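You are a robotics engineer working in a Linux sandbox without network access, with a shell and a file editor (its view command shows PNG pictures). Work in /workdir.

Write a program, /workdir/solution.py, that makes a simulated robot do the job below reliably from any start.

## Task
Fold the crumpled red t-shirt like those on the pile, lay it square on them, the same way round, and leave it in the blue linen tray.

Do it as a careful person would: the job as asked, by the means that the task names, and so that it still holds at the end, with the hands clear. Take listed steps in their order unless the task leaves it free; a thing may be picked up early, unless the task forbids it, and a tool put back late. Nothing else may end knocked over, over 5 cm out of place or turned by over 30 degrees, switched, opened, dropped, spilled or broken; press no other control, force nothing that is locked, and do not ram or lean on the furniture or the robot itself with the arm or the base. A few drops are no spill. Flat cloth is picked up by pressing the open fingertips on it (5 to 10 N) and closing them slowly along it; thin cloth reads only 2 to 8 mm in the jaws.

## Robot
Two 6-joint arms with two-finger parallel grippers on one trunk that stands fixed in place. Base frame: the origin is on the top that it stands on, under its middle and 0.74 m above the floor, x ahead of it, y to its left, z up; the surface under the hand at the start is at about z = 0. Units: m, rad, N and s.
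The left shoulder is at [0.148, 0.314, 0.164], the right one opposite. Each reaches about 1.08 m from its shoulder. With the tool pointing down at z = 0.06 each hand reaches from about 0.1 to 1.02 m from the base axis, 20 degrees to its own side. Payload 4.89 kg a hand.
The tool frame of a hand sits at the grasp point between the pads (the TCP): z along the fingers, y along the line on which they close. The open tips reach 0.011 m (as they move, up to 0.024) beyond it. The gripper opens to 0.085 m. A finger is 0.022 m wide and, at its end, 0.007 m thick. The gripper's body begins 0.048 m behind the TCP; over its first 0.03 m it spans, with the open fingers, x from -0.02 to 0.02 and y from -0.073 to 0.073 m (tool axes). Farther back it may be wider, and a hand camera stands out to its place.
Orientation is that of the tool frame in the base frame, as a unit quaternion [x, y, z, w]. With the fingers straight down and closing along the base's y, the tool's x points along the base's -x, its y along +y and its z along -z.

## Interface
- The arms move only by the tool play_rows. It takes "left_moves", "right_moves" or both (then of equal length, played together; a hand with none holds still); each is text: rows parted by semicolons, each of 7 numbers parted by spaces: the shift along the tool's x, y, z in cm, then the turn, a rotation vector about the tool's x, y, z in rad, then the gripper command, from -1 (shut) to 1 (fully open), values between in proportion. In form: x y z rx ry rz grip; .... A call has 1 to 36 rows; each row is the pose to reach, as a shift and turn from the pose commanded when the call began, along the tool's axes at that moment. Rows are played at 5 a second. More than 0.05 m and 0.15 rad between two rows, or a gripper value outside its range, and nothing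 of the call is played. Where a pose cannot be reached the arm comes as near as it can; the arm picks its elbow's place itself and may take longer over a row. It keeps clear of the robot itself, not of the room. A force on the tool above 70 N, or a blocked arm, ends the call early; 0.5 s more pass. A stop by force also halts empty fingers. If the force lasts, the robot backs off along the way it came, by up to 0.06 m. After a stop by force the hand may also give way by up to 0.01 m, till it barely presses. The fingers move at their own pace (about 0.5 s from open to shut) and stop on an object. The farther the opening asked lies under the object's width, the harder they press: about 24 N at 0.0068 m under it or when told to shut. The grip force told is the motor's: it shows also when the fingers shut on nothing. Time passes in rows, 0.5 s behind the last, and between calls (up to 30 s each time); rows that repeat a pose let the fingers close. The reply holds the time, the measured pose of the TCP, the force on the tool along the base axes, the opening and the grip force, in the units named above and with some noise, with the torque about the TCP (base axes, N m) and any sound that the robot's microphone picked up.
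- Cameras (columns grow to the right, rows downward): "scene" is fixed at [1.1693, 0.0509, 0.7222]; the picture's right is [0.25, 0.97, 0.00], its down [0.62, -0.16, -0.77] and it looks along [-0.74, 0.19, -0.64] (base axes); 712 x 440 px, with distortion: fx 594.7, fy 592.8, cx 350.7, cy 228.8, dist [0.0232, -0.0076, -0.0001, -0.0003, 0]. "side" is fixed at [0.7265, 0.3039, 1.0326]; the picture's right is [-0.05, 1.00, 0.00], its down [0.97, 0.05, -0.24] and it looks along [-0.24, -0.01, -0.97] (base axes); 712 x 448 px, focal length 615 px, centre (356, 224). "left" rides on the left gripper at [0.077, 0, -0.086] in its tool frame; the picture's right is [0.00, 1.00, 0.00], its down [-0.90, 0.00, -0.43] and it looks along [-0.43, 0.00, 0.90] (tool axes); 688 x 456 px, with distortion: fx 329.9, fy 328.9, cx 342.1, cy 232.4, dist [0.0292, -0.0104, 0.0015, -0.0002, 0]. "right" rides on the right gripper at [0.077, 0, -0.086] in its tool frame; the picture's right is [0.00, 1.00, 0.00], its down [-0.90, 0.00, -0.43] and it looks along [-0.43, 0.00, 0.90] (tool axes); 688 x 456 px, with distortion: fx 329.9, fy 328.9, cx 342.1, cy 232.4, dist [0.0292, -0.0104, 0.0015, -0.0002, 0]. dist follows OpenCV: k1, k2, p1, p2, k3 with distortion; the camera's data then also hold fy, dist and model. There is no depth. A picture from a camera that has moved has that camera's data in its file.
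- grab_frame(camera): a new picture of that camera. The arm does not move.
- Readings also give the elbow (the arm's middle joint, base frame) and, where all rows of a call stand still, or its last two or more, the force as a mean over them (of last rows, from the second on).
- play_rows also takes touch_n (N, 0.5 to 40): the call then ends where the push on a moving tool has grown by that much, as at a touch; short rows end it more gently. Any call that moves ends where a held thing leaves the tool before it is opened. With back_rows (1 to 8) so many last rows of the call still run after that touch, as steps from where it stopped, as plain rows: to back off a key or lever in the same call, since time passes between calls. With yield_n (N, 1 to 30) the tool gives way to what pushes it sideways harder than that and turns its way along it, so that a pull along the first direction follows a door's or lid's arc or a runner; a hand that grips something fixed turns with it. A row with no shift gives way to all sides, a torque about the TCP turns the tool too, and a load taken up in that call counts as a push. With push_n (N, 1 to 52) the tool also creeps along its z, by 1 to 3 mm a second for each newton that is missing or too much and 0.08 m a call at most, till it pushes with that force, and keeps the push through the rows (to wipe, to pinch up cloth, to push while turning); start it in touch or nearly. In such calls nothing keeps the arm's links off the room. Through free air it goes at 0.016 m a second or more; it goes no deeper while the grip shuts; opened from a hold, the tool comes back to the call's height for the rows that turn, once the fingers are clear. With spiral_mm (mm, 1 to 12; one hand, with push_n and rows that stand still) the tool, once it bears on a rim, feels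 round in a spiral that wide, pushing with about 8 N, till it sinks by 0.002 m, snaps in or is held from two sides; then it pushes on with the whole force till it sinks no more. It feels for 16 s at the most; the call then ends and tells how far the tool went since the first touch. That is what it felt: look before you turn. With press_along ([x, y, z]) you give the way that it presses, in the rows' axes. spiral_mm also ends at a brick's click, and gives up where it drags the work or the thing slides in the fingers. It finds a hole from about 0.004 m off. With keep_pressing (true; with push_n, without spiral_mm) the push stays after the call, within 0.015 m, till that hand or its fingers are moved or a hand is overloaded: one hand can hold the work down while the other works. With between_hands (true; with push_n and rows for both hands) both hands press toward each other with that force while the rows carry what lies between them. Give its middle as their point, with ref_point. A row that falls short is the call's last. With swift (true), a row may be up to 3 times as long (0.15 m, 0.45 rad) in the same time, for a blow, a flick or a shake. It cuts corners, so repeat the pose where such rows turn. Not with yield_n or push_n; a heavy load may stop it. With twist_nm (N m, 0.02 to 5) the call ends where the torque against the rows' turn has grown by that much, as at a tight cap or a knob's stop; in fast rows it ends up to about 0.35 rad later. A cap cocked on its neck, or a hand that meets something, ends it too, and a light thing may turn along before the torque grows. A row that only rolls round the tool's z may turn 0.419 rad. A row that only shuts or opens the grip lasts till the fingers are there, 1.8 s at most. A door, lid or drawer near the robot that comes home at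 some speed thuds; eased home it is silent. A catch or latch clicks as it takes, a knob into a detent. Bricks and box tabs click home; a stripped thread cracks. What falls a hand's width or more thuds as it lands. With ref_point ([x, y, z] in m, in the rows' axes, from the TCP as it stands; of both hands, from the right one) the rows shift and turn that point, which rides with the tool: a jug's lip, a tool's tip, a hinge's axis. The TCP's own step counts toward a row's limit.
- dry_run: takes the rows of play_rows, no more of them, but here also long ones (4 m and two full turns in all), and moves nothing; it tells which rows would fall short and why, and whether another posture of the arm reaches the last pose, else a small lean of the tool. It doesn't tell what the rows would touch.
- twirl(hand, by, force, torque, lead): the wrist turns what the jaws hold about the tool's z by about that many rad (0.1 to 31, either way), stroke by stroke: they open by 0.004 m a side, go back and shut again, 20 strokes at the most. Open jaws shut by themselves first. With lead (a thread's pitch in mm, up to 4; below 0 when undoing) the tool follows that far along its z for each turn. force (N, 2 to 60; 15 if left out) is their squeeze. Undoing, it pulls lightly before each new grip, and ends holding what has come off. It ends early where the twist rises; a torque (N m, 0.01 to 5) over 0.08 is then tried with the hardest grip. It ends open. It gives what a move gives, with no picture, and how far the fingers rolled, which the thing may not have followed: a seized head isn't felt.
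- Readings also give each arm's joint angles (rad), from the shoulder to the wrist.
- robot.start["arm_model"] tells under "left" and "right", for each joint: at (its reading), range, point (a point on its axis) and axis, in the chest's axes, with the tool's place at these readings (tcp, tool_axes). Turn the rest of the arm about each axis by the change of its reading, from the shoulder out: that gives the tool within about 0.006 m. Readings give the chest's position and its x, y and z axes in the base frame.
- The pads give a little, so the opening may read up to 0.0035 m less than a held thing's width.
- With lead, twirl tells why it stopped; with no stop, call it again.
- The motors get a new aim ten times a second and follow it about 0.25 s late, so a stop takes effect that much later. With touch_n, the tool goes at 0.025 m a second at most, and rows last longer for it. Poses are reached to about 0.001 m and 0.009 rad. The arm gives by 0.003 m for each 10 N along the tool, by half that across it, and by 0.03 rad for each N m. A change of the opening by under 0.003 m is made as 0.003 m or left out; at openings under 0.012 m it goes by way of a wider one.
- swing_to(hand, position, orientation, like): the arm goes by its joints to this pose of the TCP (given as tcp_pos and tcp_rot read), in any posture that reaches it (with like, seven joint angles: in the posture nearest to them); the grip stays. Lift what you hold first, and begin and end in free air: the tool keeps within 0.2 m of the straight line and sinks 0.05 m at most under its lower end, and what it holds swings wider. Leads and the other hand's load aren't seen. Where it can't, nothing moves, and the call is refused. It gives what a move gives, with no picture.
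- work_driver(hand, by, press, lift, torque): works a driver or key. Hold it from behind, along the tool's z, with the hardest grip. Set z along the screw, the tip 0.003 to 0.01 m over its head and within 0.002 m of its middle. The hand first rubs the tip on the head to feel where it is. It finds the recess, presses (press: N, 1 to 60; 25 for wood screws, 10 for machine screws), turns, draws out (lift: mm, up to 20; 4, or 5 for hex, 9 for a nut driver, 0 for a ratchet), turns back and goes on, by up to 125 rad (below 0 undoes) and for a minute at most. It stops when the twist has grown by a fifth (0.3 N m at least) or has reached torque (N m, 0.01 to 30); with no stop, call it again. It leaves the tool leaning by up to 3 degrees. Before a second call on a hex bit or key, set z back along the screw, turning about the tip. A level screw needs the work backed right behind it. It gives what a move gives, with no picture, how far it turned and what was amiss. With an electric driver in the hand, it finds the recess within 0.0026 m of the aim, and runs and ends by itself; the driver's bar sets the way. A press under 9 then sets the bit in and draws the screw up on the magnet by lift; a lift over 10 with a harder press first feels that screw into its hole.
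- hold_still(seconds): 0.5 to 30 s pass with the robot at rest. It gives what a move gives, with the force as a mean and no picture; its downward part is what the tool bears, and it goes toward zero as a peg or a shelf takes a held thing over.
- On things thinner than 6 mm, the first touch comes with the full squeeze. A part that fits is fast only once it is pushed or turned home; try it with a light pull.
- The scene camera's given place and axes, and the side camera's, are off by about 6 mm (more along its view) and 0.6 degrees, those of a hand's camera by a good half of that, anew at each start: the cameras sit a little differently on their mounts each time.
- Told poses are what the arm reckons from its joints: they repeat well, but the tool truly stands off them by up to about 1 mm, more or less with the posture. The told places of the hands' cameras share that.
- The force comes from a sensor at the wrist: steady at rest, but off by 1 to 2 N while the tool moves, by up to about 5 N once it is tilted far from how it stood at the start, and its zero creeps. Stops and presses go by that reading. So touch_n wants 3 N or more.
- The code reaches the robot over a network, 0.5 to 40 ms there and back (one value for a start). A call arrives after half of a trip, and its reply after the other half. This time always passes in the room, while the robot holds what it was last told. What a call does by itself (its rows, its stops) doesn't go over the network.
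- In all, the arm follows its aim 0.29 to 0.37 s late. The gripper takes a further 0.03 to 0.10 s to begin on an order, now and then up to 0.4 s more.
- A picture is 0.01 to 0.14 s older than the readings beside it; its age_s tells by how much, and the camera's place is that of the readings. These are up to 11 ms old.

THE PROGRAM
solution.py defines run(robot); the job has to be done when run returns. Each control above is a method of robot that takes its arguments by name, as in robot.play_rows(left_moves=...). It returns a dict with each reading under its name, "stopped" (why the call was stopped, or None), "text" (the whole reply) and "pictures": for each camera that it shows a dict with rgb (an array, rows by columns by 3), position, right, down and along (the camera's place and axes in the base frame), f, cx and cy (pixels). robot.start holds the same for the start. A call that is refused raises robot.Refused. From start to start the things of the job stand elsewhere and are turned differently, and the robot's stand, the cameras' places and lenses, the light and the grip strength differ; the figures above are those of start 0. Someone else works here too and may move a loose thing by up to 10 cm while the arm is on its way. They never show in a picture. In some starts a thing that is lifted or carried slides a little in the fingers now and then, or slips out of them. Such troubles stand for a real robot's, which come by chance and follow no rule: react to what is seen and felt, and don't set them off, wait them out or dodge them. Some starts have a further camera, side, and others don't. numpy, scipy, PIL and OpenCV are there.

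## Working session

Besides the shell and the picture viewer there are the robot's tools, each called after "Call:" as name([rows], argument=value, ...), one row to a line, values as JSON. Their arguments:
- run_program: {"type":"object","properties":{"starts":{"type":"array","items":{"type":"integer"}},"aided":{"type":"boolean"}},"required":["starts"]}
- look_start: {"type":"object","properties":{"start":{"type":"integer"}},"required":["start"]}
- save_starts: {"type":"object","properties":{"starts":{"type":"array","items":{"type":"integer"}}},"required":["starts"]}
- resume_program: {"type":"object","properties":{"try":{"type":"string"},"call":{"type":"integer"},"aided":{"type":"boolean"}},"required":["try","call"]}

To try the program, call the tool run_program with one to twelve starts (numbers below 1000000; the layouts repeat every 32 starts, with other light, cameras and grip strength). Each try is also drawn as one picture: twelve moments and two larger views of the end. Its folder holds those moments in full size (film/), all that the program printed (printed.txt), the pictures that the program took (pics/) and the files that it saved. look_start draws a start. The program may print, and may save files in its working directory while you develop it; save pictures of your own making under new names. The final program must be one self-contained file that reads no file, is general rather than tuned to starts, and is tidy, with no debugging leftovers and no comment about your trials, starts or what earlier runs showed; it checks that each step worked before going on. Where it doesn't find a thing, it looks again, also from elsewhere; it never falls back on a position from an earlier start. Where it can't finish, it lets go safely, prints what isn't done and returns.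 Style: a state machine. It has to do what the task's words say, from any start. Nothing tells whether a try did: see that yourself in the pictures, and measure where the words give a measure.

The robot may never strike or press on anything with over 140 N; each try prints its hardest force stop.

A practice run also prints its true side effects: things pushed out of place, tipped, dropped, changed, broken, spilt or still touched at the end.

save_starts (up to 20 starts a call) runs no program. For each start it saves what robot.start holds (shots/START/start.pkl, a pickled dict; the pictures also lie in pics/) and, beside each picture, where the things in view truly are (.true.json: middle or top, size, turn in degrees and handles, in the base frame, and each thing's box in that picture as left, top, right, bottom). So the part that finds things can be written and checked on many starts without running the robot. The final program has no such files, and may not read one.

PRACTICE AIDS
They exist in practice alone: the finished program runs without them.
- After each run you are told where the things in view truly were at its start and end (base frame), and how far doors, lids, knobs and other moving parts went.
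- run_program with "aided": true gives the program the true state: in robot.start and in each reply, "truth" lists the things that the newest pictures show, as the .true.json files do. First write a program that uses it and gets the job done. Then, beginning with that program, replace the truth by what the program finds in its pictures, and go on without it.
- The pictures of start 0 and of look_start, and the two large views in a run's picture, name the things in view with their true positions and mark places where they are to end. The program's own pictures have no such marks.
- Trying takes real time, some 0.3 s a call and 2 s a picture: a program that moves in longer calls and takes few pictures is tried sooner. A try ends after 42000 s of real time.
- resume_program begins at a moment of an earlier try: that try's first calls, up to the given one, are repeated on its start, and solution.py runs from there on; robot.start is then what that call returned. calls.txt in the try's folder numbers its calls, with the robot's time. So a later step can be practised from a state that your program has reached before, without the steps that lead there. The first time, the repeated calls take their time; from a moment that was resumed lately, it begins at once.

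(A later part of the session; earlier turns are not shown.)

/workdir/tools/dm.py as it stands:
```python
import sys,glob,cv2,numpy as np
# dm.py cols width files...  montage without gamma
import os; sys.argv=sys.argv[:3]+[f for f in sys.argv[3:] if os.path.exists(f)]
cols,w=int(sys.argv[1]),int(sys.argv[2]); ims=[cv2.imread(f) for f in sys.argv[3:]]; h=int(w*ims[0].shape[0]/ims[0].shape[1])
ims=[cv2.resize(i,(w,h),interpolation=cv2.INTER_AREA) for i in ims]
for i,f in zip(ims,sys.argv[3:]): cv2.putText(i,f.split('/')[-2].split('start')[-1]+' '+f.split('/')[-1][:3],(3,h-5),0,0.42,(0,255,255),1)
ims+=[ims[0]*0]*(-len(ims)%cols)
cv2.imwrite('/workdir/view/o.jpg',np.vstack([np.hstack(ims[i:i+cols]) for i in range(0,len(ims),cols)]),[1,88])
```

View /workdir/view/o.jpg

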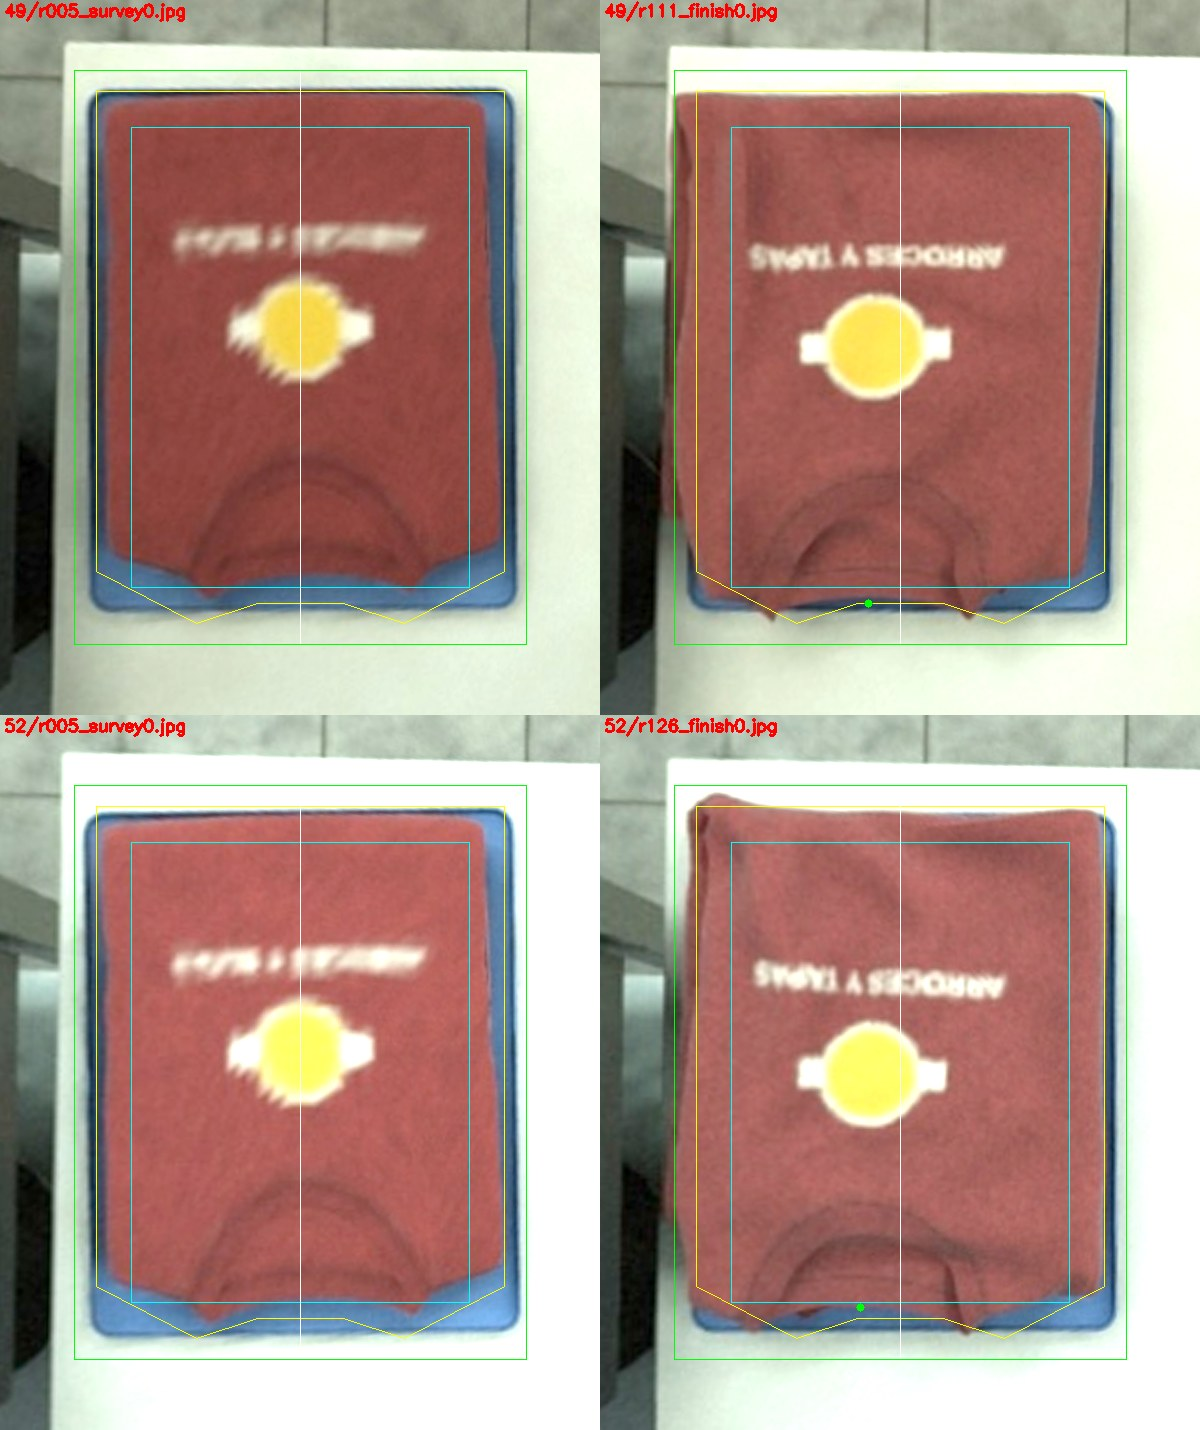

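```bash
cd /workdir; ls runs/017_start36/d*; python3 tools/dm.py 4 450 runs/017_start36/d0[3-9]* runs/017_start36/d1*; grep -v "edge from" runs/017_start36/log.txt | cut -c1-190 | sed -n 20,140p
```

```text
runs/017_start36/d01_pile.jpg
runs/017_start36/d02_table.jpg
runs/017_start36/d03_pull_out.jpg
runs/017_start36/d04_take_far_end.jpg
runs/017_start36/d05_take_far_end.jpg
runs/017_start36/d06_pull_out.jpg
runs/017_start36/d07_pull_out.jpg
runs/017_start36/d08_take_far_end.jpg
runs/017_start36/d09_pull_out.jpg
runs/017_start36/d10_take_far_end.jpg
runs/017_start36/d11_pull_out.jpg
runs/017_start36/d12_take_far_end.jpg
runs/017_start36/d13_end.jpg
  129s t= 25.8 #15   play  | [0.301, 0.179, 0.578] F[0.2, 0.4, 0.3] g0.0851 | [0.299, -0.274, 0.579] F[0.6, -0.3, 0.6] g0.0851
  133s t= 25.8 #17   cloth area 0.042 hidden 0.0000 up True pale 3 at [0.251, -0.043]
  133s t= 25.8 #17 STATE pull_out
  140s t= 27.6 #18   play  | [0.302, 0.142, 0.401] F[0.6, -0.1, 0.5] g0.0851 | [0.3, -0.23, 0.4] F[0.1, -0.5, 1.4] g0.0851
  144s t= 27.6 #20   cloth area 0.044 hidden 0.0000 up True pale 4 at [0.252, -0.043]
  193s t= 32.3 #21   play  | [0.258, -0.157, 0.027] F[0.2, 0.8, 9.1] g0.0437 | [0.4, -0.42, 0.445] F[0.1, -0.5, 1.1] g0.0851
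  547s t= 40.4 #22   play  | [0.259, -0.156, 0.04] F[-0.3, -0.1, -0.5] g0.0044 | [0.4, -0.42, 0.445] F[-0.3, -0.6, 0.9] g0.0851
  618s t= 42.1 #24   play  | [0.256, -0.099, 0.322] F[-0.1, -0.5, -0.7] g0.0044 | [0.4, -0.419, 0.446] F[-1.0, 0.1, 0.3] g0.0851
  620s t= 42.1 #25 STATE trail
  850s t= 48.6 #26   play  | [0.843, 0.242, 0.29] F[0.6, 0.4, -0.7] g0.0041 | [0.4, -0.42, 0.446] F[-0.3, -0.6, 0.0] g0.0851
  853s t= 48.6 #27 STATE take_far_end
  923s t= 50.6 #28   play  | [0.843, 0.242, 0.29] F[0.4, 0.4, -0.3] g0.0041 | [0.412, -0.066, 0.501] F[-0.5, -0.4, 0.8] g0.0851
  927s t= 50.6 #30   cloth area 0.064 hidden 0.0031 up False pale 0 at [0.614, 0.152]
 1051s t= 54.0 #31   play  | [0.843, 0.242, 0.29] F[0.5, 0.2, -0.4] g0.0041 | [0.406, 0.098, 0.026] F[-0.9, -0.5, -0.1] g0.0429
 1358s t= 62.5 #33   play  | [0.843, 0.242, 0.29] F[0.6, 0.0, -0.4] g0.0041 | [0.406, 0.098, 0.04] F[-0.5, -0.6, -0.3] g0.0041
 1497s t= 66.2 #35   play  | [0.468, 0.144, 0.638] F[1.0, 0.9, 0.9] g0.0037 | [0.481, -0.155, 0.641] F[-0.2, -0.5, 0.4] g0.0041
 1551s t= 68.2 #37   play  | [0.468, 0.144, 0.638] F[0.5, 0.7, 1.8] g0.0425 | [0.481, -0.155, 0.641] F[-0.2, -0.3, -0.1] g0.0041
 1553s t= 68.2 #38 STATE trail
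 1739s t= 74.7 #39   play  | [0.398, 0.418, 0.445] F[0.0, -0.5, 0.0] g0.0851 | [0.848, 0.144, 0.288] F[-0.9, -0.8, 0.6] g0.0037
 1742s t= 74.7 #40 STATE take_far_end
 1812s t= 76.7 #41   play  | [0.36, 0.207, 0.499] F[0.4, 0.3, -0.4] g0.0851 | [0.848, 0.145, 0.288] F[-1.0, -0.5, 0.1] g0.0037
 1817s t= 76.7 #43   cloth area 0.093 hidden 0.0000 up True pale 9 at [0.57, 0.166]
 1929s t= 80.2 #44   play  | [0.298, 0.248, 0.027] F[-0.4, -0.1, 1.4] g0.0429 | [0.848, 0.145, 0.288] F[-1.2, -0.7, 0.1] g0.0037
 2181s t= 87.8 #46   play  | [0.298, 0.247, 0.041] F[0.1, -0.7, -1.3] g0.0056 | [0.848, 0.145, 0.288] F[-0.9, -0.7, 0.2] g0.0037
 2357s t= 92.6 #48   play  | [0.481, 0.344, 0.641] F[-0.1, -0.9, -0.5] g0.0037 | [0.472, -0.335, 0.64] F[0.8, 0.2, -0.8] g0.0037
 2481s t= 95.9 #50   play touch_n | [0.482, 0.399, 0.641] F[-0.4, -4.2, -0.7] g0.0037 | [0.472, -0.39, 0.64] F[-0.5, 2.9, -0.5] g0.0037 STOP stopped in row 7 (right hand): the force on the t
 2482s t= 95.9 #51 STATE lay_open
 2608s t= 99.2 #52   play  | [0.876, 0.128, 0.526] F[0.4, 0.3, 1.3] g0.003 | [0.426, -0.488, 0.531] F[1.3, 1.2, -0.2] g0.0037
 2743s t=102.7 #54   play  | [0.48, 0.434, 0.032] F[-0.5, -2.3, 2.3] g0.0022 | [0.026, -0.173, 0.03] F[2.4, 0.8, 10.0] g0.0037
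 2805s t=104.4 #56   play  | [0.478, 0.435, 0.144] F[-0.1, 0.1, 0.1] g0.0425 | [0.024, -0.175, 0.134] F[-0.2, 0.1, 1.0] g0.0429
 2805s t=104.4 #56 STATE assess
 2817s t=107.9 #57   play  | [0.402, 0.238, 0.58] F[0.3, 0.2, 0.3] g0.0851 | [0.4, -0.215, 0.579] F[-0.4, -0.1, 0.7] g0.0851
 2821s t=107.9 #59   cloth area 0.086 hidden 0.0000 up False pale 0 at [0.305, 0.102]
 2821s t=107.9 #59   doubled iou 0.730 pleats 0.163
 2821s t=107.9 #59   as_laid {}
 2821s t=107.9 #59 STATE pull_out
 2832s t=110.6 #60   play  | [0.305, 0.288, 0.4] F[0.4, 0.3, 0.1] g0.0851 | [0.306, -0.084, 0.399] F[0.2, -0.7, 0.7] g0.0851
 2836s t=110.6 #62   cloth area 0.088 hidden 0.0009 up False pale 0 at [0.3, 0.097]
 2844s t=112.8 #63   play  | [0.325, 0.374, 0.579] F[-0.1, -0.5, -0.1] g0.0851 | [0.324, -0.078, 0.579] F[0.0, 0.0, 0.9] g0.0851
 2847s t=112.8 #65   cloth area 0.086 hidden 0.0000 up False pale 0 at [0.298, 0.096]
 2876s t=116.5 #66   play  | [0.447, 0.4, 0.03] F[-0.6, -3.5, 16.9] g0.044 | [0.4, -0.42, 0.446] F[-0.1, -0.1, 0.1] g0.0851
 2967s t=119.5 #67   play  | [0.446, 0.4, 0.043] F[-0.1, -0.2, 0.0] g0.0022 | [0.4, -0.42, 0.446] F[-0.2, -0.1, 0.2] g0.0851
 3046s t=121.7 #69   play  | [0.375, 0.249, 0.322] F[0.0, -0.2, -0.7] g0.0022 | [0.4, -0.42, 0.446] F[-0.3, -0.7, 0.6] g0.0851
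 3048s t=121.7 #70 STATE trail
 3234s t=128.6 #71   play  | [0.841, 0.244, 0.293] F[0.0, 0.2, 0.0] g0.0022 | [0.4, -0.42, 0.446] F[0.2, -1.1, -0.1] g0.0851
 3237s t=128.6 #72 STATE take_far_end
 3289s t=130.6 #73   play  | [0.842, 0.244, 0.293] F[0.1, 0.2, -0.1] g0.0022 | [0.412, -0.066, 0.5] F[-0.2, -1.1, 0.4] g0.0851
 3293s t=130.6 #75   cloth area 0.093 hidden 0.0016 up False pale 0 at [0.504, 0.066]
 3398s t=134.1 #76   play  | [0.842, 0.244, 0.293] F[0.1, 0.3, 0.1] g0.0022 | [0.233, 0.014, 0.026] F[0.0, -0.6, 0.8] g0.0425
 3529s t=137.5 #78   play  | [0.842, 0.244, 0.293] F[0.1, 0.5, 0.0] g0.0022 | [0.232, 0.014, 0.039] F[-0.3, -0.7, 0.4] g0.0037
 3692s t=141.9 #80   play  | [0.474, 0.363, 0.641] F[0.2, 0.0, 0.8] g0.0022 | [0.481, -0.363, 0.641] F[-0.3, 0.2, -0.8] g0.0037
 3761s t=144.3 #82   play touch_n | [0.474, 0.402, 0.641] F[0.1, -3.0, 0.7] g0.0022 | [0.481, -0.404, 0.642] F[-0.6, 2.0, 0.0] g0.0037
 3762s t=144.3 #83 STATE lay_open
 3864s t=147.8 #84   play  | [0.873, 0.072, 0.521] F[0.4, 0.8, 1.9] g0.0022 | [0.333, -0.495, 0.532] F[0.4, 0.4, -0.2] g0.0037
 3991s t=152.2 #86   play  | [0.522, 0.429, 0.034] F[-0.2, -1.2, 0.4] g0.0022 | [-0.045, -0.123, 0.035] F[1.0, -1.5, -0.1] g0.0037
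 4032s t=153.8 #88   play  | [0.521, 0.431, 0.143] F[0.2, 0.0, 0.4] g0.0425 | [-0.04, -0.131, 0.144] F[0.1, -0.9, -0.4] g0.0429
 4032s t=153.8 #88 STATE assess
 4108s t=157.3 #89   play  | [0.382, 0.237, 0.58] F[-0.1, -0.3, 0.0] g0.0851 | [0.38, -0.216, 0.579] F[-0.2, -0.1, 0.5] g0.0851
 4112s t=157.3 #91   cloth area 0.216 hidden 0.0000 up True pale 391 at [0.328, 0.002]
 4112s t=157.3 #91   match (0.643,-0.318,138.0) iou 0.790
 4112s t=157.3 #91   doubled iou 0.916 pleats 0.000
 4112s t=157.3 #91   as_laid {('hem', 1): [0.518, 0.413], ('sleeve', 1): [0.605, -0.02], ('shoulder', 1): False, ('sleeve', -1): [-0.054, -0.121], ('shoulder', -1): [0.076, -0.179]}
 4112s t=157.3 #91 STATE spread
 4113s t=157.3 #91 STATE pull_out
 4218s t=162.6 #92   play  | [0.518, 0.411, 0.025] F[0.1, 0.0, 0.4] g0.0429 | [0.399, -0.42, 0.446] F[0.5, -0.2, 0.7] g0.0851
 4497s t=175.4 #93   play  | [0.518, 0.412, 0.039] F[-0.6, -0.4, -0.2] g0.0041 | [0.399, -0.42, 0.446] F[0.4, -0.1, 0.5] g0.0851
 4550s t=177.3 #95   play  | [0.421, 0.208, 0.322] F[-0.3, 0.1, -0.1] g0.0041 | [0.4, -0.42, 0.446] F[-0.5, -0.2, 0.5] g0.0851
 4552s t=177.3 #96 STATE trail
 4742s t=184.3 #97   play  | [0.841, 0.243, 0.291] F[0.3, 0.5, 0.1] g0.0037 | [0.4, -0.42, 0.446] F[-0.5, -0.3, 0.3] g0.0851
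 4744s t=184.3 #98 STATE take_far_end
 4802s t=186.2 #99   play  | [0.841, 0.243, 0.291] F[-0.3, 0.3, 0.2] g0.0037 | [0.414, -0.067, 0.499] F[-0.2, -1.0, 0.7] g0.0851
 4806s t=186.2 #101   cloth area 0.075 hidden 0.0024 up True pale 161 at [0.535, 0.093]
 4900s t=189.6 #102   play  | [0.842, 0.243, 0.291] F[-0.2, -0.3, -0.1] g0.0037 | [0.308, -0.019, 0.026] F[0.1, 0.5, 5.6] g0.0429
 5018s t=193.0 #104   play  | [0.842, 0.243, 0.291] F[0.2, 0.2, -0.3] g0.0037 | [0.308, -0.018, 0.04] F[-0.3, -0.6, -0.1] g0.0037
 5135s t=197.2 #106   play  | [0.473, 0.346, 0.64] F[0.1, -0.5, 0.7] g0.0037 | [0.476, -0.346, 0.642] F[-0.6, -0.5, -0.5] g0.0037
 5216s t=200.0 #108   play touch_n | [0.473, 0.391, 0.639] F[-0.3, -2.9, 0.4] g0.0037 | [0.476, -0.392, 0.642] F[-0.3, 2.2, -0.4] g0.0037 STOP stopped in row 6 (right hand): the force on the
 5219s t=200.0 #109 STATE lay_open
 5372s t=203.4 #110   play  | [0.876, 0.128, 0.524] F[0.7, 0.0, 1.2] g0.0037 | [0.427, -0.488, 0.531] F[1.1, 0.2, 0.0] g0.0037
 5470s t=206.6 #112   play  | [0.479, 0.435, 0.032] F[-0.8, -1.5, -0.1] g0.0037 | [0.016, -0.166, 0.032] F[1.3, -0.7, 2.5] g0.0037
 5520s t=208.1 #114   play  | [0.478, 0.436, 0.144] F[-0.2, 0.0, -0.1] g0.0429 | [0.016, -0.166, 0.139] F[-0.4, -0.6, 0.3] g0.0425
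 5520s t=208.1 #114 STATE assess
 5533s t=210.9 #115   play  | [0.401, 0.238, 0.58] F[-0.3, -0.1, -0.3] g0.0851 | [0.401, -0.216, 0.578] F[0.2, -1.0, -0.1] g0.0851
 5536s t=210.9 #117   cloth area 0.131 hidden 0.0000 up True pale 0 at [0.255, -0.019]
 5537s t=210.9 #117   doubled iou 0.691 pleats 0.085
 5537s t=210.9 #117   as_laid {}
 5537s t=210.9 #117 STATE pull_out
 5560s t=215.4 #118   play  | [0.465, 0.408, 0.03] F[-4.6, -1.4, 17.6] g0.0437 | [0.4, -0.419, 0.446] F[-0.8, -0.2, 0.3] g0.0851
 5653s t=218.8 #119   play  | [0.465, 0.408, 0.043] F[-0.2, 0.1, -0.2] g0.0037 | [0.4, -0.419, 0.446] F[-0.6, -0.4, 0.0] g0.0851
 5728s t=220.7 #121   play  | [0.361, 0.194, 0.321] F[-0.1, -0.6, -0.9] g0.0037 | [0.4, -0.42, 0.446] F[0.0, -0.5, -0.1] g0.0851
 5730s t=220.7 #122 STATE trail
 5921s t=227.8 #123   play  | [0.842, 0.243, 0.29] F[0.1, 0.5, -0.1] g0.0033 | [0.4, -0.42, 0.447] F[0.2, -1.0, -0.1] g0.0851
 5923s t=227.8 #124 STATE take_far_end
 5977s t=229.8 #125   play  | [0.842, 0.243, 0.29] F[0.1, 0.7, -0.1] g0.0033 | [0.412, -0.066, 0.499] F[0.1, -0.3, 0.7] g0.0851
 5982s t=229.8 #127   cloth area 0.089 hidden 0.0022 up True pale 4 at [0.512, 0.075]
 6082s t=233.5 #128   play  | [0.842, 0.243, 0.29] F[0.3, 0.5, -0.2] g0.0033 | [0.326, -0.09, 0.025] F[0.1, -0.9, 0.9] g0.0433
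 6184s t=236.9 #130   play  | [0.842, 0.242, 0.29] F[0.3, 0.5, 0.0] g0.0033 | [0.328, -0.09, 0.039] F[0.0, -1.5, 0.4] g0.0041
 6303s t=241.2 #132   play  | [0.473, 0.354, 0.64] F[-0.1, -0.6, 0.4] g0.0033 | [0.482, -0.353, 0.641] F[-0.5, 0.2, -1.0] g0.0037
 6370s t=244.0 #134   play touch_n | [0.473, 0.403, 0.641] F[-0.3, -2.3, 0.4] g0.0033 | [0.482, -0.402, 0.641] F[-0.9, 2.8, -0.8] g0.0037
 6372s t=244.0 #135 STATE lay_open
 6466s t=247.5 #136   play  | [0.871, 0.07, 0.522] F[0.2, 0.7, 1.2] g0.0033 | [0.333, -0.494, 0.531] F[1.4, 0.3, 0.3] g0.0037
 6555s t=251.0 #138   play  | [0.522, 0.428, 0.034] F[-1.0, -1.5, 1.3] g0.003 | [-0.045, -0.128, 0.033] F[0.6, -0.4, 0.2] g0.0037
 6591s t=252.7 #140   play  | [0.521, 0.43, 0.143] F[-0.4, 0.3, -0.1] g0.0433 | [-0.04, -0.131, 0.144] F[0.9, -0.6, -0.2] g0.0429
 6591s t=252.7 #140 STATE assess
 6599s t=255.3 #141   play  | [0.382, 0.237, 0.58] F[-0.5, -0.1, 0.0] g0.0851 | [0.38, -0.215, 0.579] F[-0.1, -0.8, 0.2] g0.0851
 6602s t=255.3 #143   TRAY STRAYS
 6609s t=257.6 #144   play  | [0.292, 0.537, 0.528] F[-0.5, -0.4, -0.4] g0.0851 | [0.407, -0.42, 0.445] F[0.4, -0.5, 0.7] g0.0851
 6610s t=257.6 #145   tray (0.319,0.544,-38.8) seen 0.99
 6611s t=257.6 #145   cloth area 0.121 hidden 0.0000 up False pale 0 at [0.286, 0.051]
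 6611s t=257.6 #145   doubled iou 0.734 pleats 0.111
 6611s t=257.6 #145   as_laid {}
 6611s t=257.6 #145 STATE pull_out
 6612s t=257.6 #145 END
```

View /workdir/view/o.jpg

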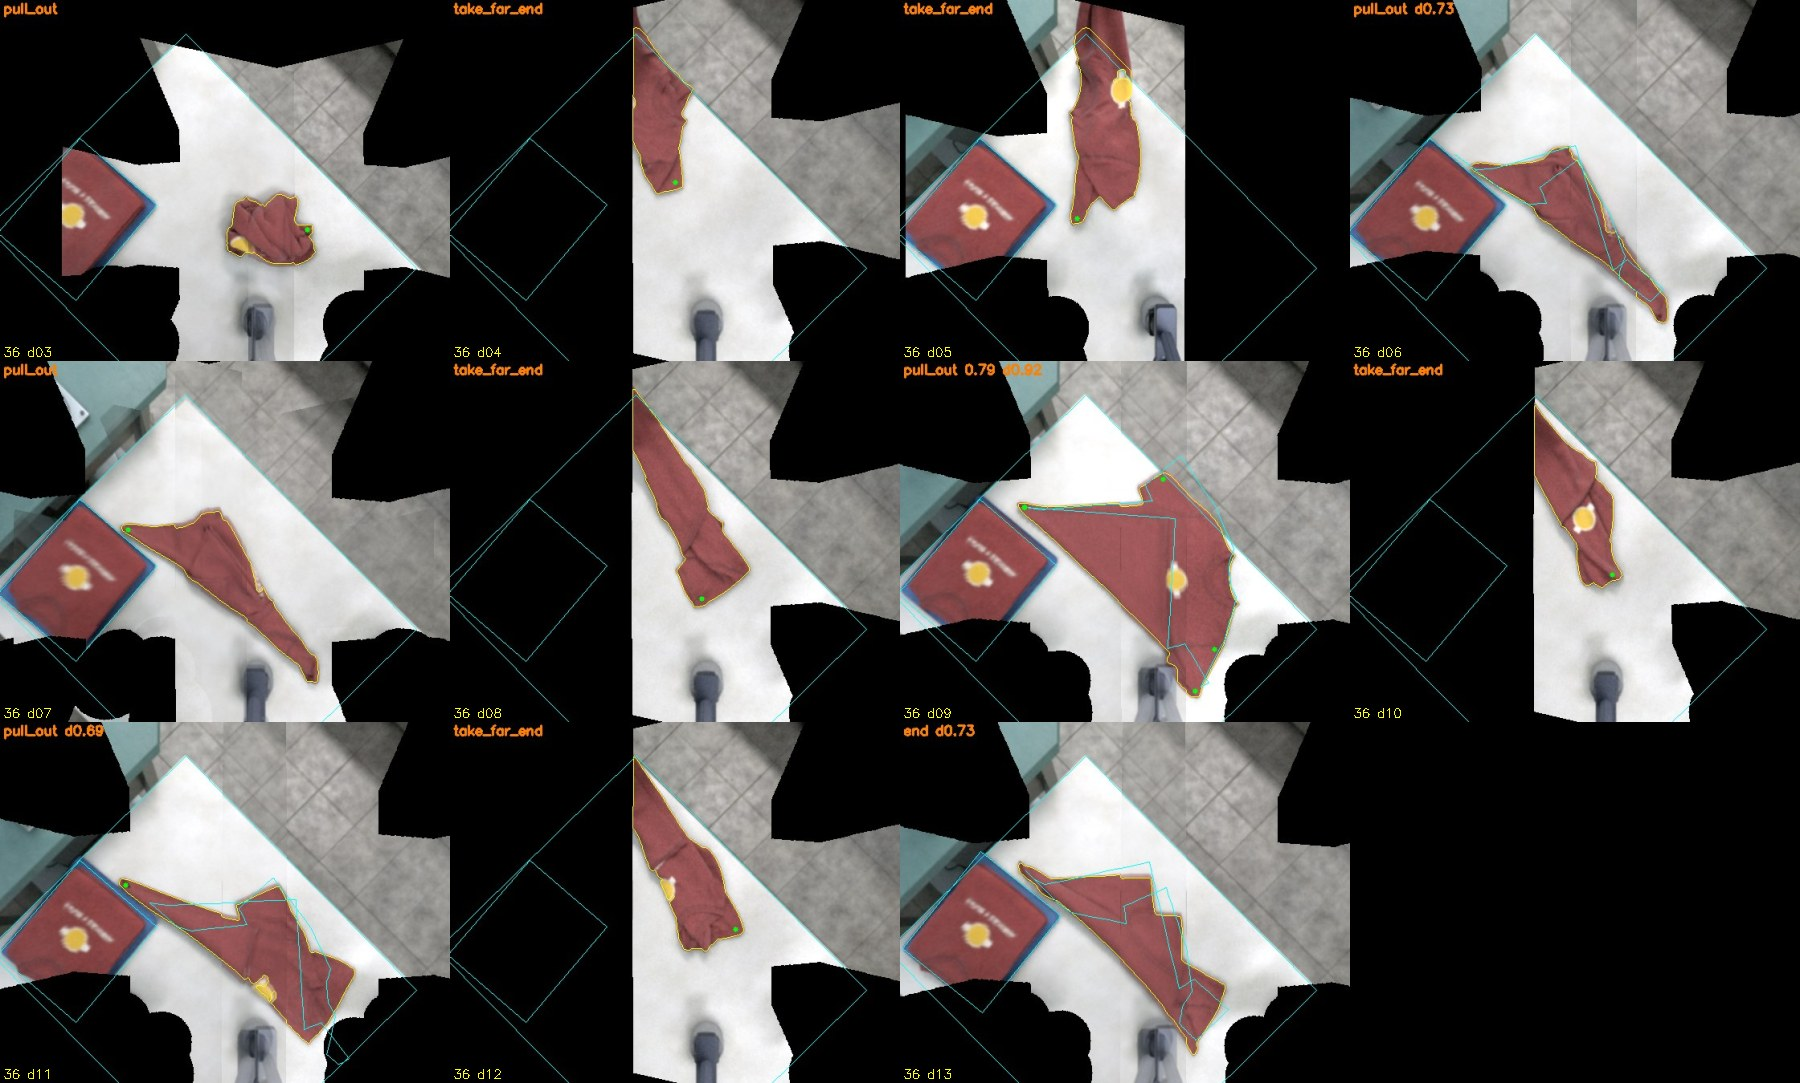

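```bash
cd /workdir; R=runs/017_start36; ls $R/c* | tr '\n' ' '; python3 tools/dm.py 4 480 $R/c045* $R/c049* $R/c051* $R/c053* $R/c077* $R/c081* $R/c083* $R/c085* $R/c100* $R/c107* $R/c109* $R/c111* $R/c126* $R/c133* $R/c135* $R/c137*; for r in runs/01[3-7]_*; do echo $r $(grep "doubled iou" $r/log.txt | awk '{print $(NF-2)"/"$NF}'); done
```

```text
runs/017_start36/c023_pull_out.jpg runs/017_start36/c025_pull_out.jpg runs/017_start36/c027_trail.jpg runs/017_start36/c029_take_far_end.jpg runs/017_start36/c032_take_far_end.jpg runs/017_start36/c034_take_far_end.jpg runs/017_start36/c036_take_far_end.jpg runs/017_start36/c038_take_far_end.jpg runs/017_start36/c040_trail.jpg runs/017_start36/c042_take_far_end.jpg runs/017_start36/c045_take_far_end.jpg runs/017_start36/c047_take_far_end.jpg runs/017_start36/c049_take_far_end.jpg runs/017_start36/c051_take_far_end.jpg runs/017_start36/c053_lay_open.jpg runs/017_start36/c055_lay_open.jpg runs/017_start36/c068_pull_out.jpg runs/017_start36/c070_pull_out.jpg runs/017_start36/c072_trail.jpg runs/017_start36/c074_take_far_end.jpg runs/017_start36/c077_take_far_end.jpg runs/017_start36/c079_take_far_end.jpg runs/017_start36/c081_take_far_end.jpg runs/017_start36/c083_take_far_end.jpg runs/017_start36/c085_lay_open.jpg runs/017_start36/c087_lay_open.jpg runs/017_start36/c094_pull_out.jpg runs/017_start36/c096_pull_out.jpg runs/017_start36/c098_trail.jpg runs/017_start36/c100_take_far_end.jpg runs/017_start36/c103_take_far_end.jpg runs/017_start36/c105_take_far_end.jpg runs/017_start36/c107_take_far_end.jpg runs/017_start36/c109_take_far_end.jpg runs/017_start36/c111_lay_open.jpg runs/017_start36/c113_lay_open.jpg runs/017_start36/c120_pull_out.jpg runs/017_start36/c122_pull_out.jpg runs/017_start36/c124_trail.jpg runs/017_start36/c126_take_far_end.jpg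 runs/017_start36/c129_take_far_end.jpg runs/017_start36/c131_take_far_end.jpg runs/017_start36/c133_take_far_end.jpg runs/017_start36/c135_take_far_end.jpg runs/017_start36/c137_lay_open.jpg runs/017_start36/c139_lay_open.jpg runs/017_start36/calls.txt runs/013_start11 0.909/0.028 0.333/0.111
runs/013_start13 0.894/0.030 0.224/0.000
runs/013_start7 0.906/0.031 0.254/0.001
runs/013_start8 0.821/0.066 0.219/0.011
runs/014_start33 0.925/0.007
runs/014_start34 0.784/0.121
runs/014_start37 0.618/0.137 0.785/0.100
runs/014_start46 0.920/0.013
runs/015_start38 0.810/0.103
runs/015_start42 0.907/0.010
runs/015_start47 0.899/0.024
runs/015_start48 0.909/0.013
runs/016_start41 0.854/0.038
runs/016_start50 0.888/0.025
runs/016_start51 0.886/0.040 0.751/0.000 0.801/0.067 0.800/0.118
runs/016_start56 0.896/0.018
runs/017_start36 0.730/0.163 0.916/0.000 0.691/0.085 0.734/0.111
runs/017_start49 0.922/0.002
runs/017_start52 0.924/0.013
runs/017_start57 0.905/0.020 0.248/0.006
```

View /workdir/view/o.jpg

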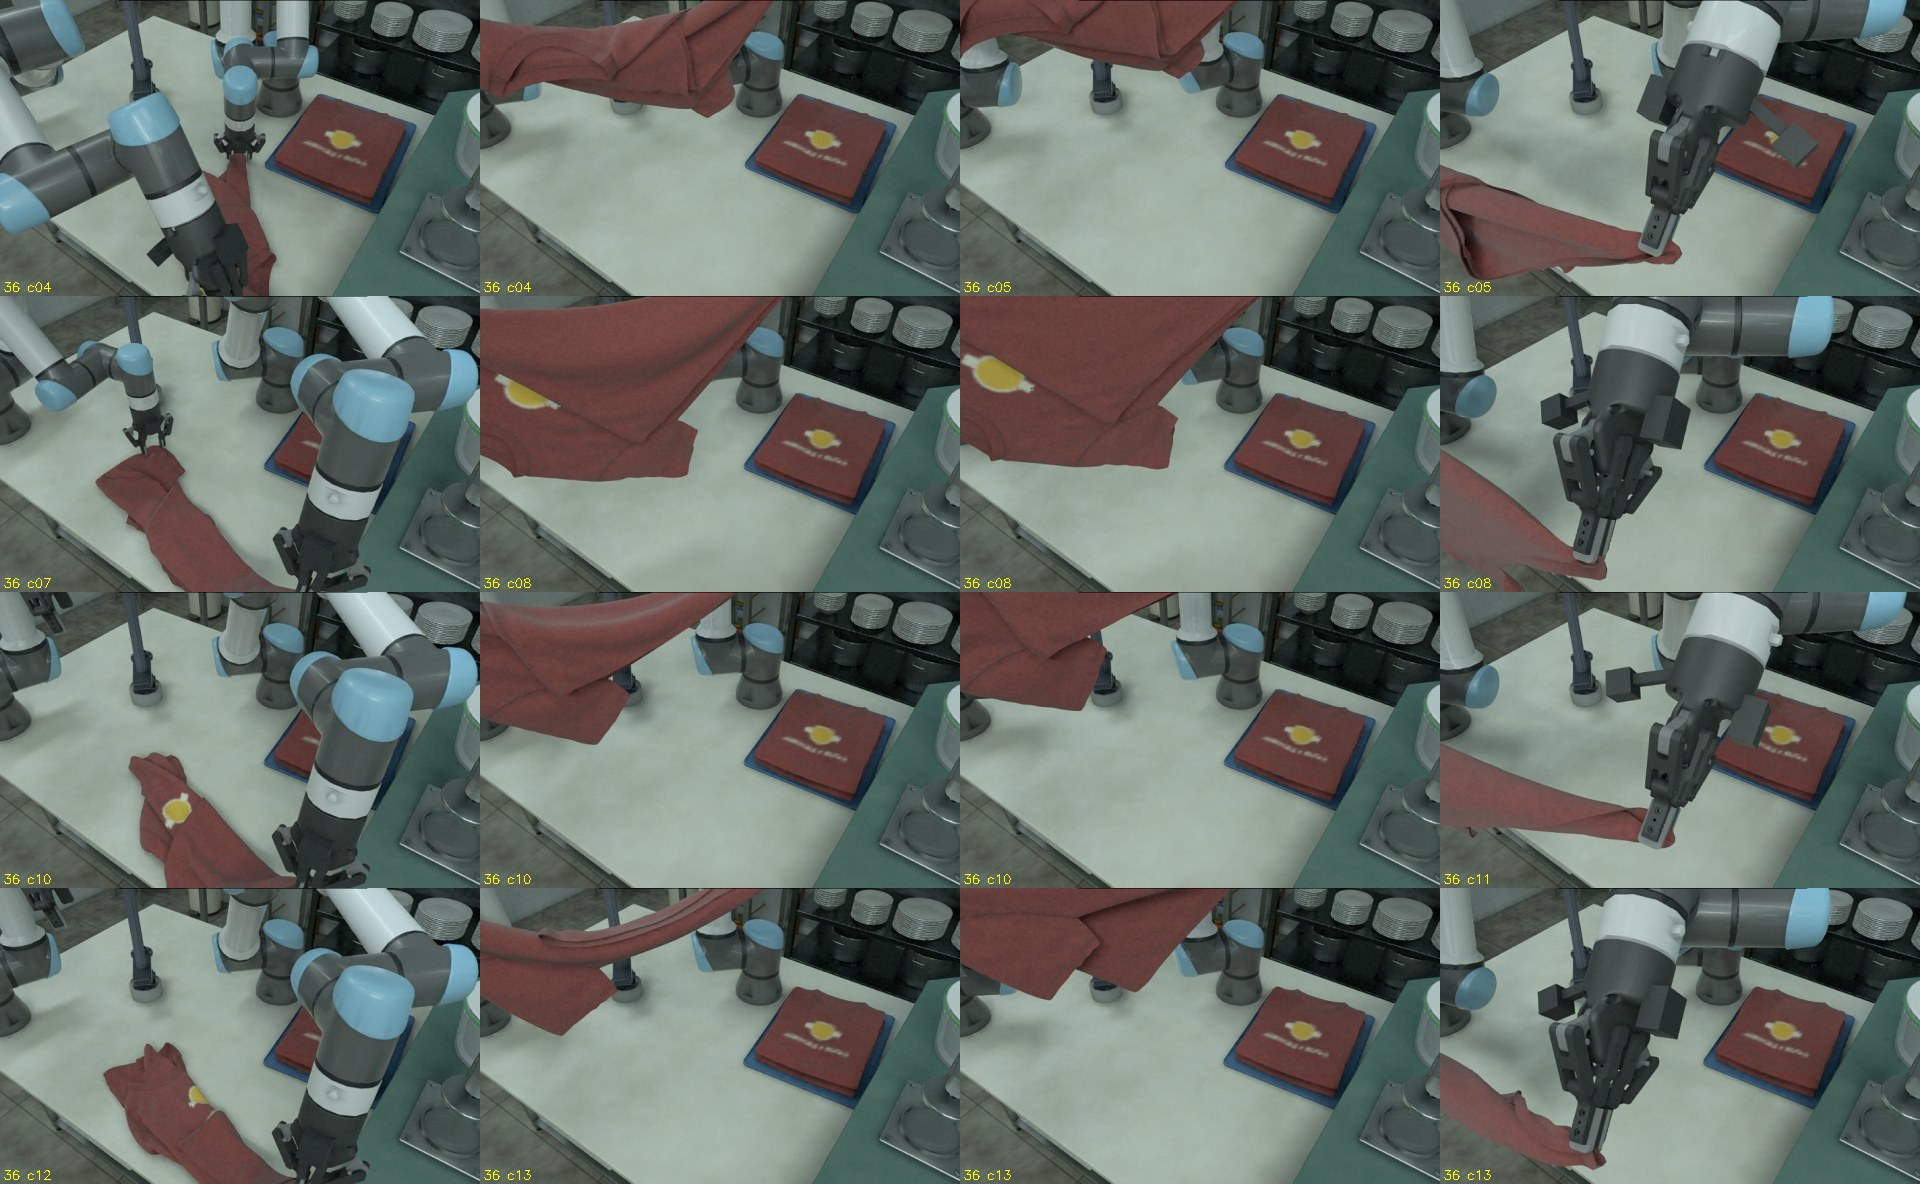

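```bash
cd /workdir; cat tools/replay.py; cat tools/why.py; sh tools/st.sh runs/016_start41 | fold -w 200; python3 tools/dm.py 4 450 runs/016_start41/d0[3-9]* runs/016_start41/d1*; sed -n 300,345p src/b_eyes.py
```

```text
import sys,pickle,numpy as np,math
from scipy.spatial.transform import Rotation as R
sys.path.insert(0,'/workdir/tools'); from rooms import load
np.set_printoptions(precision=3,suppress=True,linewidth=200)
H=('left','right')
class Stub:
    class Refused(Exception): pass
    def __init__(s,g,S,st,taut):
        s.g=g; s.taut=taut; s.start=pickle.load(open(f'/workdir/shots/{st%32}/start.pkl','rb')); s.calls=[]
        s.R={h:g['attitude'](S['pose'][h][None])[0] for h in H}; s.p={h:S['at'][3*k:3*k+3] for k,h in enumerate(H)}; s.gr={h:S['pose'][h][6] for h in H}; s.start.update(s.reply())
    def reply(s,stop=None):
        o=dict(stopped=stop,text='',clock=0)
        for h in H: o[h+'_tcp_pos']=s.p[h].tolist(); o[h+'_tcp_rot']=s.R[h].as_quat().tolist(); o[h+'_finger_gap']=max(0.003,(s.gr[h]+1)*0.0425); o[h+'_force']=[0,0,0]
        return o
    def play_rows(s,**k):
        P={};Q={}
        for h in H:
            if h+'_moves' in k:
                r=np.array([[float(x) for x in l.split()] for l in k[h+'_moves'].split(';')]); P[h]=s.p[h]+s.R[h].apply(r[:,:3]/100); Q[h]=s.R[h]*R.from_rotvec(r[:,3:6]); s.gr[h]=r[-1,6]
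        n=-1; stop=None
        if 'touch_n' in k and len(P)==2:
            d=np.linalg.norm(P['left']-P['right'],axis=1)
            if d.max()>s.taut: n=int(np.argmax(d>s.taut)); stop='touch'
        s.calls.append((P,Q,k))
        for h in P: s.p[h]=P[h][n]; s.R[h]=Q[h][n]
        return s.reply(stop)
def restore(g,f,st,taut=9):
    S=pickle.load(open(f,'rb')); r=Stub(g,S,st,taut); job=g['Job'](r)
    F=lambda v:g['Frame'](*v[1:]) if isinstance(v,tuple) and len(v)==3 and isinstance(v[0],str) and v[0]=='F' else v
    job.__dict__.update({k:F(v) for k,v in S['job'].items()}); job.room.__dict__.update({k:F(v) for k,v in S['room'].items()})
    job.packet=job.packet and g['Packet'](*(*job.packet,0.0)[:4]); job.arms.pose=S['pose']; job.arms.holding=S['holding']; job.arms.read(r.start)
    if S['cloth']: job.cloth=g['Cloth'].__new__(g['Cloth']); job.cloth.__dict__.update(S['cloth']); job.cloth.evidence=1.0*job.cloth.mask-job.cloth.clear
    return job,r,S
if __name__=='__main__':
    g=load(); ns={}; exec(open('/workdir/exp/base.py').read(),ns)
    job,r,S=restore(g,sys.argv[1],int(sys.argv[2]),float(sys.argv[3])); getattr(job,S['state'])()
    P,Q,k=r.calls[int(sys.argv[4])]; print([a for a in k if 'moves' not in a])
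    for i in range(len(P['left'])):
        t={h:P[h][i]+Q[h][i].apply([0,0,0.022]) for h in H}; q={h:ns['arm'](h,P[h][i],Q[h][i])[2] for h in H}
        print(i+1,P['left'][i],P['right'][i],f"{np.linalg.norm(t['left']-t['right']):.3f}",' | '.join(' '.join(f'{v:5.2f}' for v in q[h].values()) for h in H))
    print(list(q['left']))
import sys,pickle,numpy as np; sys.path.insert(0,'/workdir/tools'); from rooms import *
def restore(g,f,st):
    S=pickle.load(open(f,'rb')); job=job_for(g,st); Frame=g['Frame']
    F=lambda v:Frame(*v[1:]) if isinstance(v,tuple) and len(v)==3 and isinstance(v[0],str) and v[0]=='F' else v
    job.__dict__.update({k:F(v) for k,v in S['job'].items()}); job.room.__dict__.update({k:F(v) for k,v in S['room'].items()}); job.arms.pose=S['pose']; job.arms.holding=S['holding']
    if S['cloth']: job.cloth=g['Cloth'].__new__(g['Cloth']); job.cloth.__dict__.update(S['cloth']); job.cloth.evidence=1.0*job.cloth.mask-job.cloth.clear
    return job
def why(g,legs,room):
    for hand in g['HANDS']:
        for turn in(0,np.pi,-np.pi):
            out=[]
            for leg in legs:
                for st in leg:
                    if hand not in st.aims: continue
                    a=st.aims[hand]; a=a._replace(yaw=a.yaw+turn,leans=a.leans*(-1)**round(turn/np.pi)); P=g['aimed'](a); sh,lee=g['arm_shape'](hand,P); gap=room.clearance(sh[:,g['MOVING']],g['RADII'][g['MOVING']]).min(1)
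                    L=np.c_[lee,gap/0.015]; k=L.min(1).argmax(); out.append('.' if L[k].min()>0 else 'SfRwTiC'[L[k].argmin()])
                out.append('|')
            print('  ',hand,round(turn,1),''.join(out))
== runs/016_start41
survey(0,#0) make_room(4,#5) assess(20,#14) pull_out(23,#17) trail(39,#25) take_far_end(45,#27) lay_open(62,#38) assess(70,#43) spread(74,#46) draw_flat(92,#51) fold_hem(101,#56) measure(124,#68) fetc
h_tray(130,#74) drape(160,#90) [drape: the arms cannot make the move] recover(160,#90) make_room(166,#91) assess(193,#107) pull_out(197,#113) trail(212,#124) take_far_end(218,#126) trail(234,#137) tak
e_far_end(240,#139) lay_open(259,#150) assess(267,#155) spread(271,#158) draw_flat(289,#163) fold_hem(298,#168) measure(320,#180) fetch_tray(325,#186) drape(358,#202) check(384,#213) finish(386,#215) 
            frame = fit(points - middle, self.evidence, [Frame(self.centre, angle) for angle in angles]).moved(-middle)
            size = cv2.contourArea(outline.astype(np.float32))
            both, bare = (sample(mask, frame.world(points)).mean() * size for mask in (self.mask, self.clear))
            found.append((frame, both / (area(self.mask & self.known) + bare)))
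        return max(found, key=lambda pair: pair[1])

    def align(self, frame, points):
        """The frame near a given one that puts collar and sides on the cloth's rim, and how far off points are."""
        distance = np.abs(distance_to(self.mask) - distance_to(~self.mask))
        evidence = np.exp(-distance / 0.015) * self.known
        frame = fit(BODY_RIM[BODY_RIM[:, 0] > 0.1] - PRINT, evidence, [frame.moved(PRINT)], CELL).moved(-PRINT)
        places = frame.world(points)
        return frame, np.where(sample(self.known, places) > 0.5, sample(distance, places), np.nan)

    def doubled(self, ends):
        """Fits a shirt that is doubled along a line near the ends that it was held by.

        Returns the intersection over union, that line's frame on the flat shirt and on the table, and
        how much of each layer is gathered in pleats along it.
        """
        line = Frame(ends.mean(0), bearing(ends[1] - ends[0]))
        line = Frame(line.origin, line.angle + PI * (line.local(self.centre)[1] < 0))
        points = GRID[::5, ::5][(self.mask | self.clear & (distance_to(self.mask) < 0.2))[::5, ::5]]
        mask = sample(self.mask, points) > 0.5

        def frames(held, change):
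            return (Frame(held.world([0, change[0]]), held.angle + change[1]),
                    Frame(line.world(change[2:4]), line.angle + change[4]), abs(change[5]))

        def misfit(change, held):
            held, fold, pleats = frames(held, change)
            local = fold.local(points)
            depth = np.maximum(*(sample(INSIDE, held.world((local + [0, pleats]) * [1, flip]), -1) for flip in (1, -1)))
            cover = np.clip(0.5 + np.minimum(depth, local[:, 1]) / 0.03, 0, 1)
            return (3 * np.sum((change * [1, 0.3, 1, 0.5, 0.3, 0.7]) ** 2)
                    - cover[mask].sum() / (mask.sum() + cover[~mask].sum()))

        start, span = np.array([0, 0, 0, -0.02, 0, 0.05]), min(length(ends[1] - ends[0]), 0.75)
        holds = [Frame((p + q) / 2, bearing(q - p)) for p, q in itertools.permutations(HOLDS, 2)
                 if p[1] > 0 and abs(length(q - p) - span) < 0.035]
        search = dict(initial_simplex=start + np.diag([0.03, 0.08, 0.03, 0.03, 0.08, 0.04, 0])[:, :6], maxfev=170)
        fits = [(minimize(misfit, start, (held,), "Nelder-Mead", options=search), held)
                for held in sorted(holds, key=lambda held: misfit(start, held))[:8]]
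        if not fits:
            return 0, None, None, 0
        best, held = min(fits, key=lambda pair: pair[0].fun)
```

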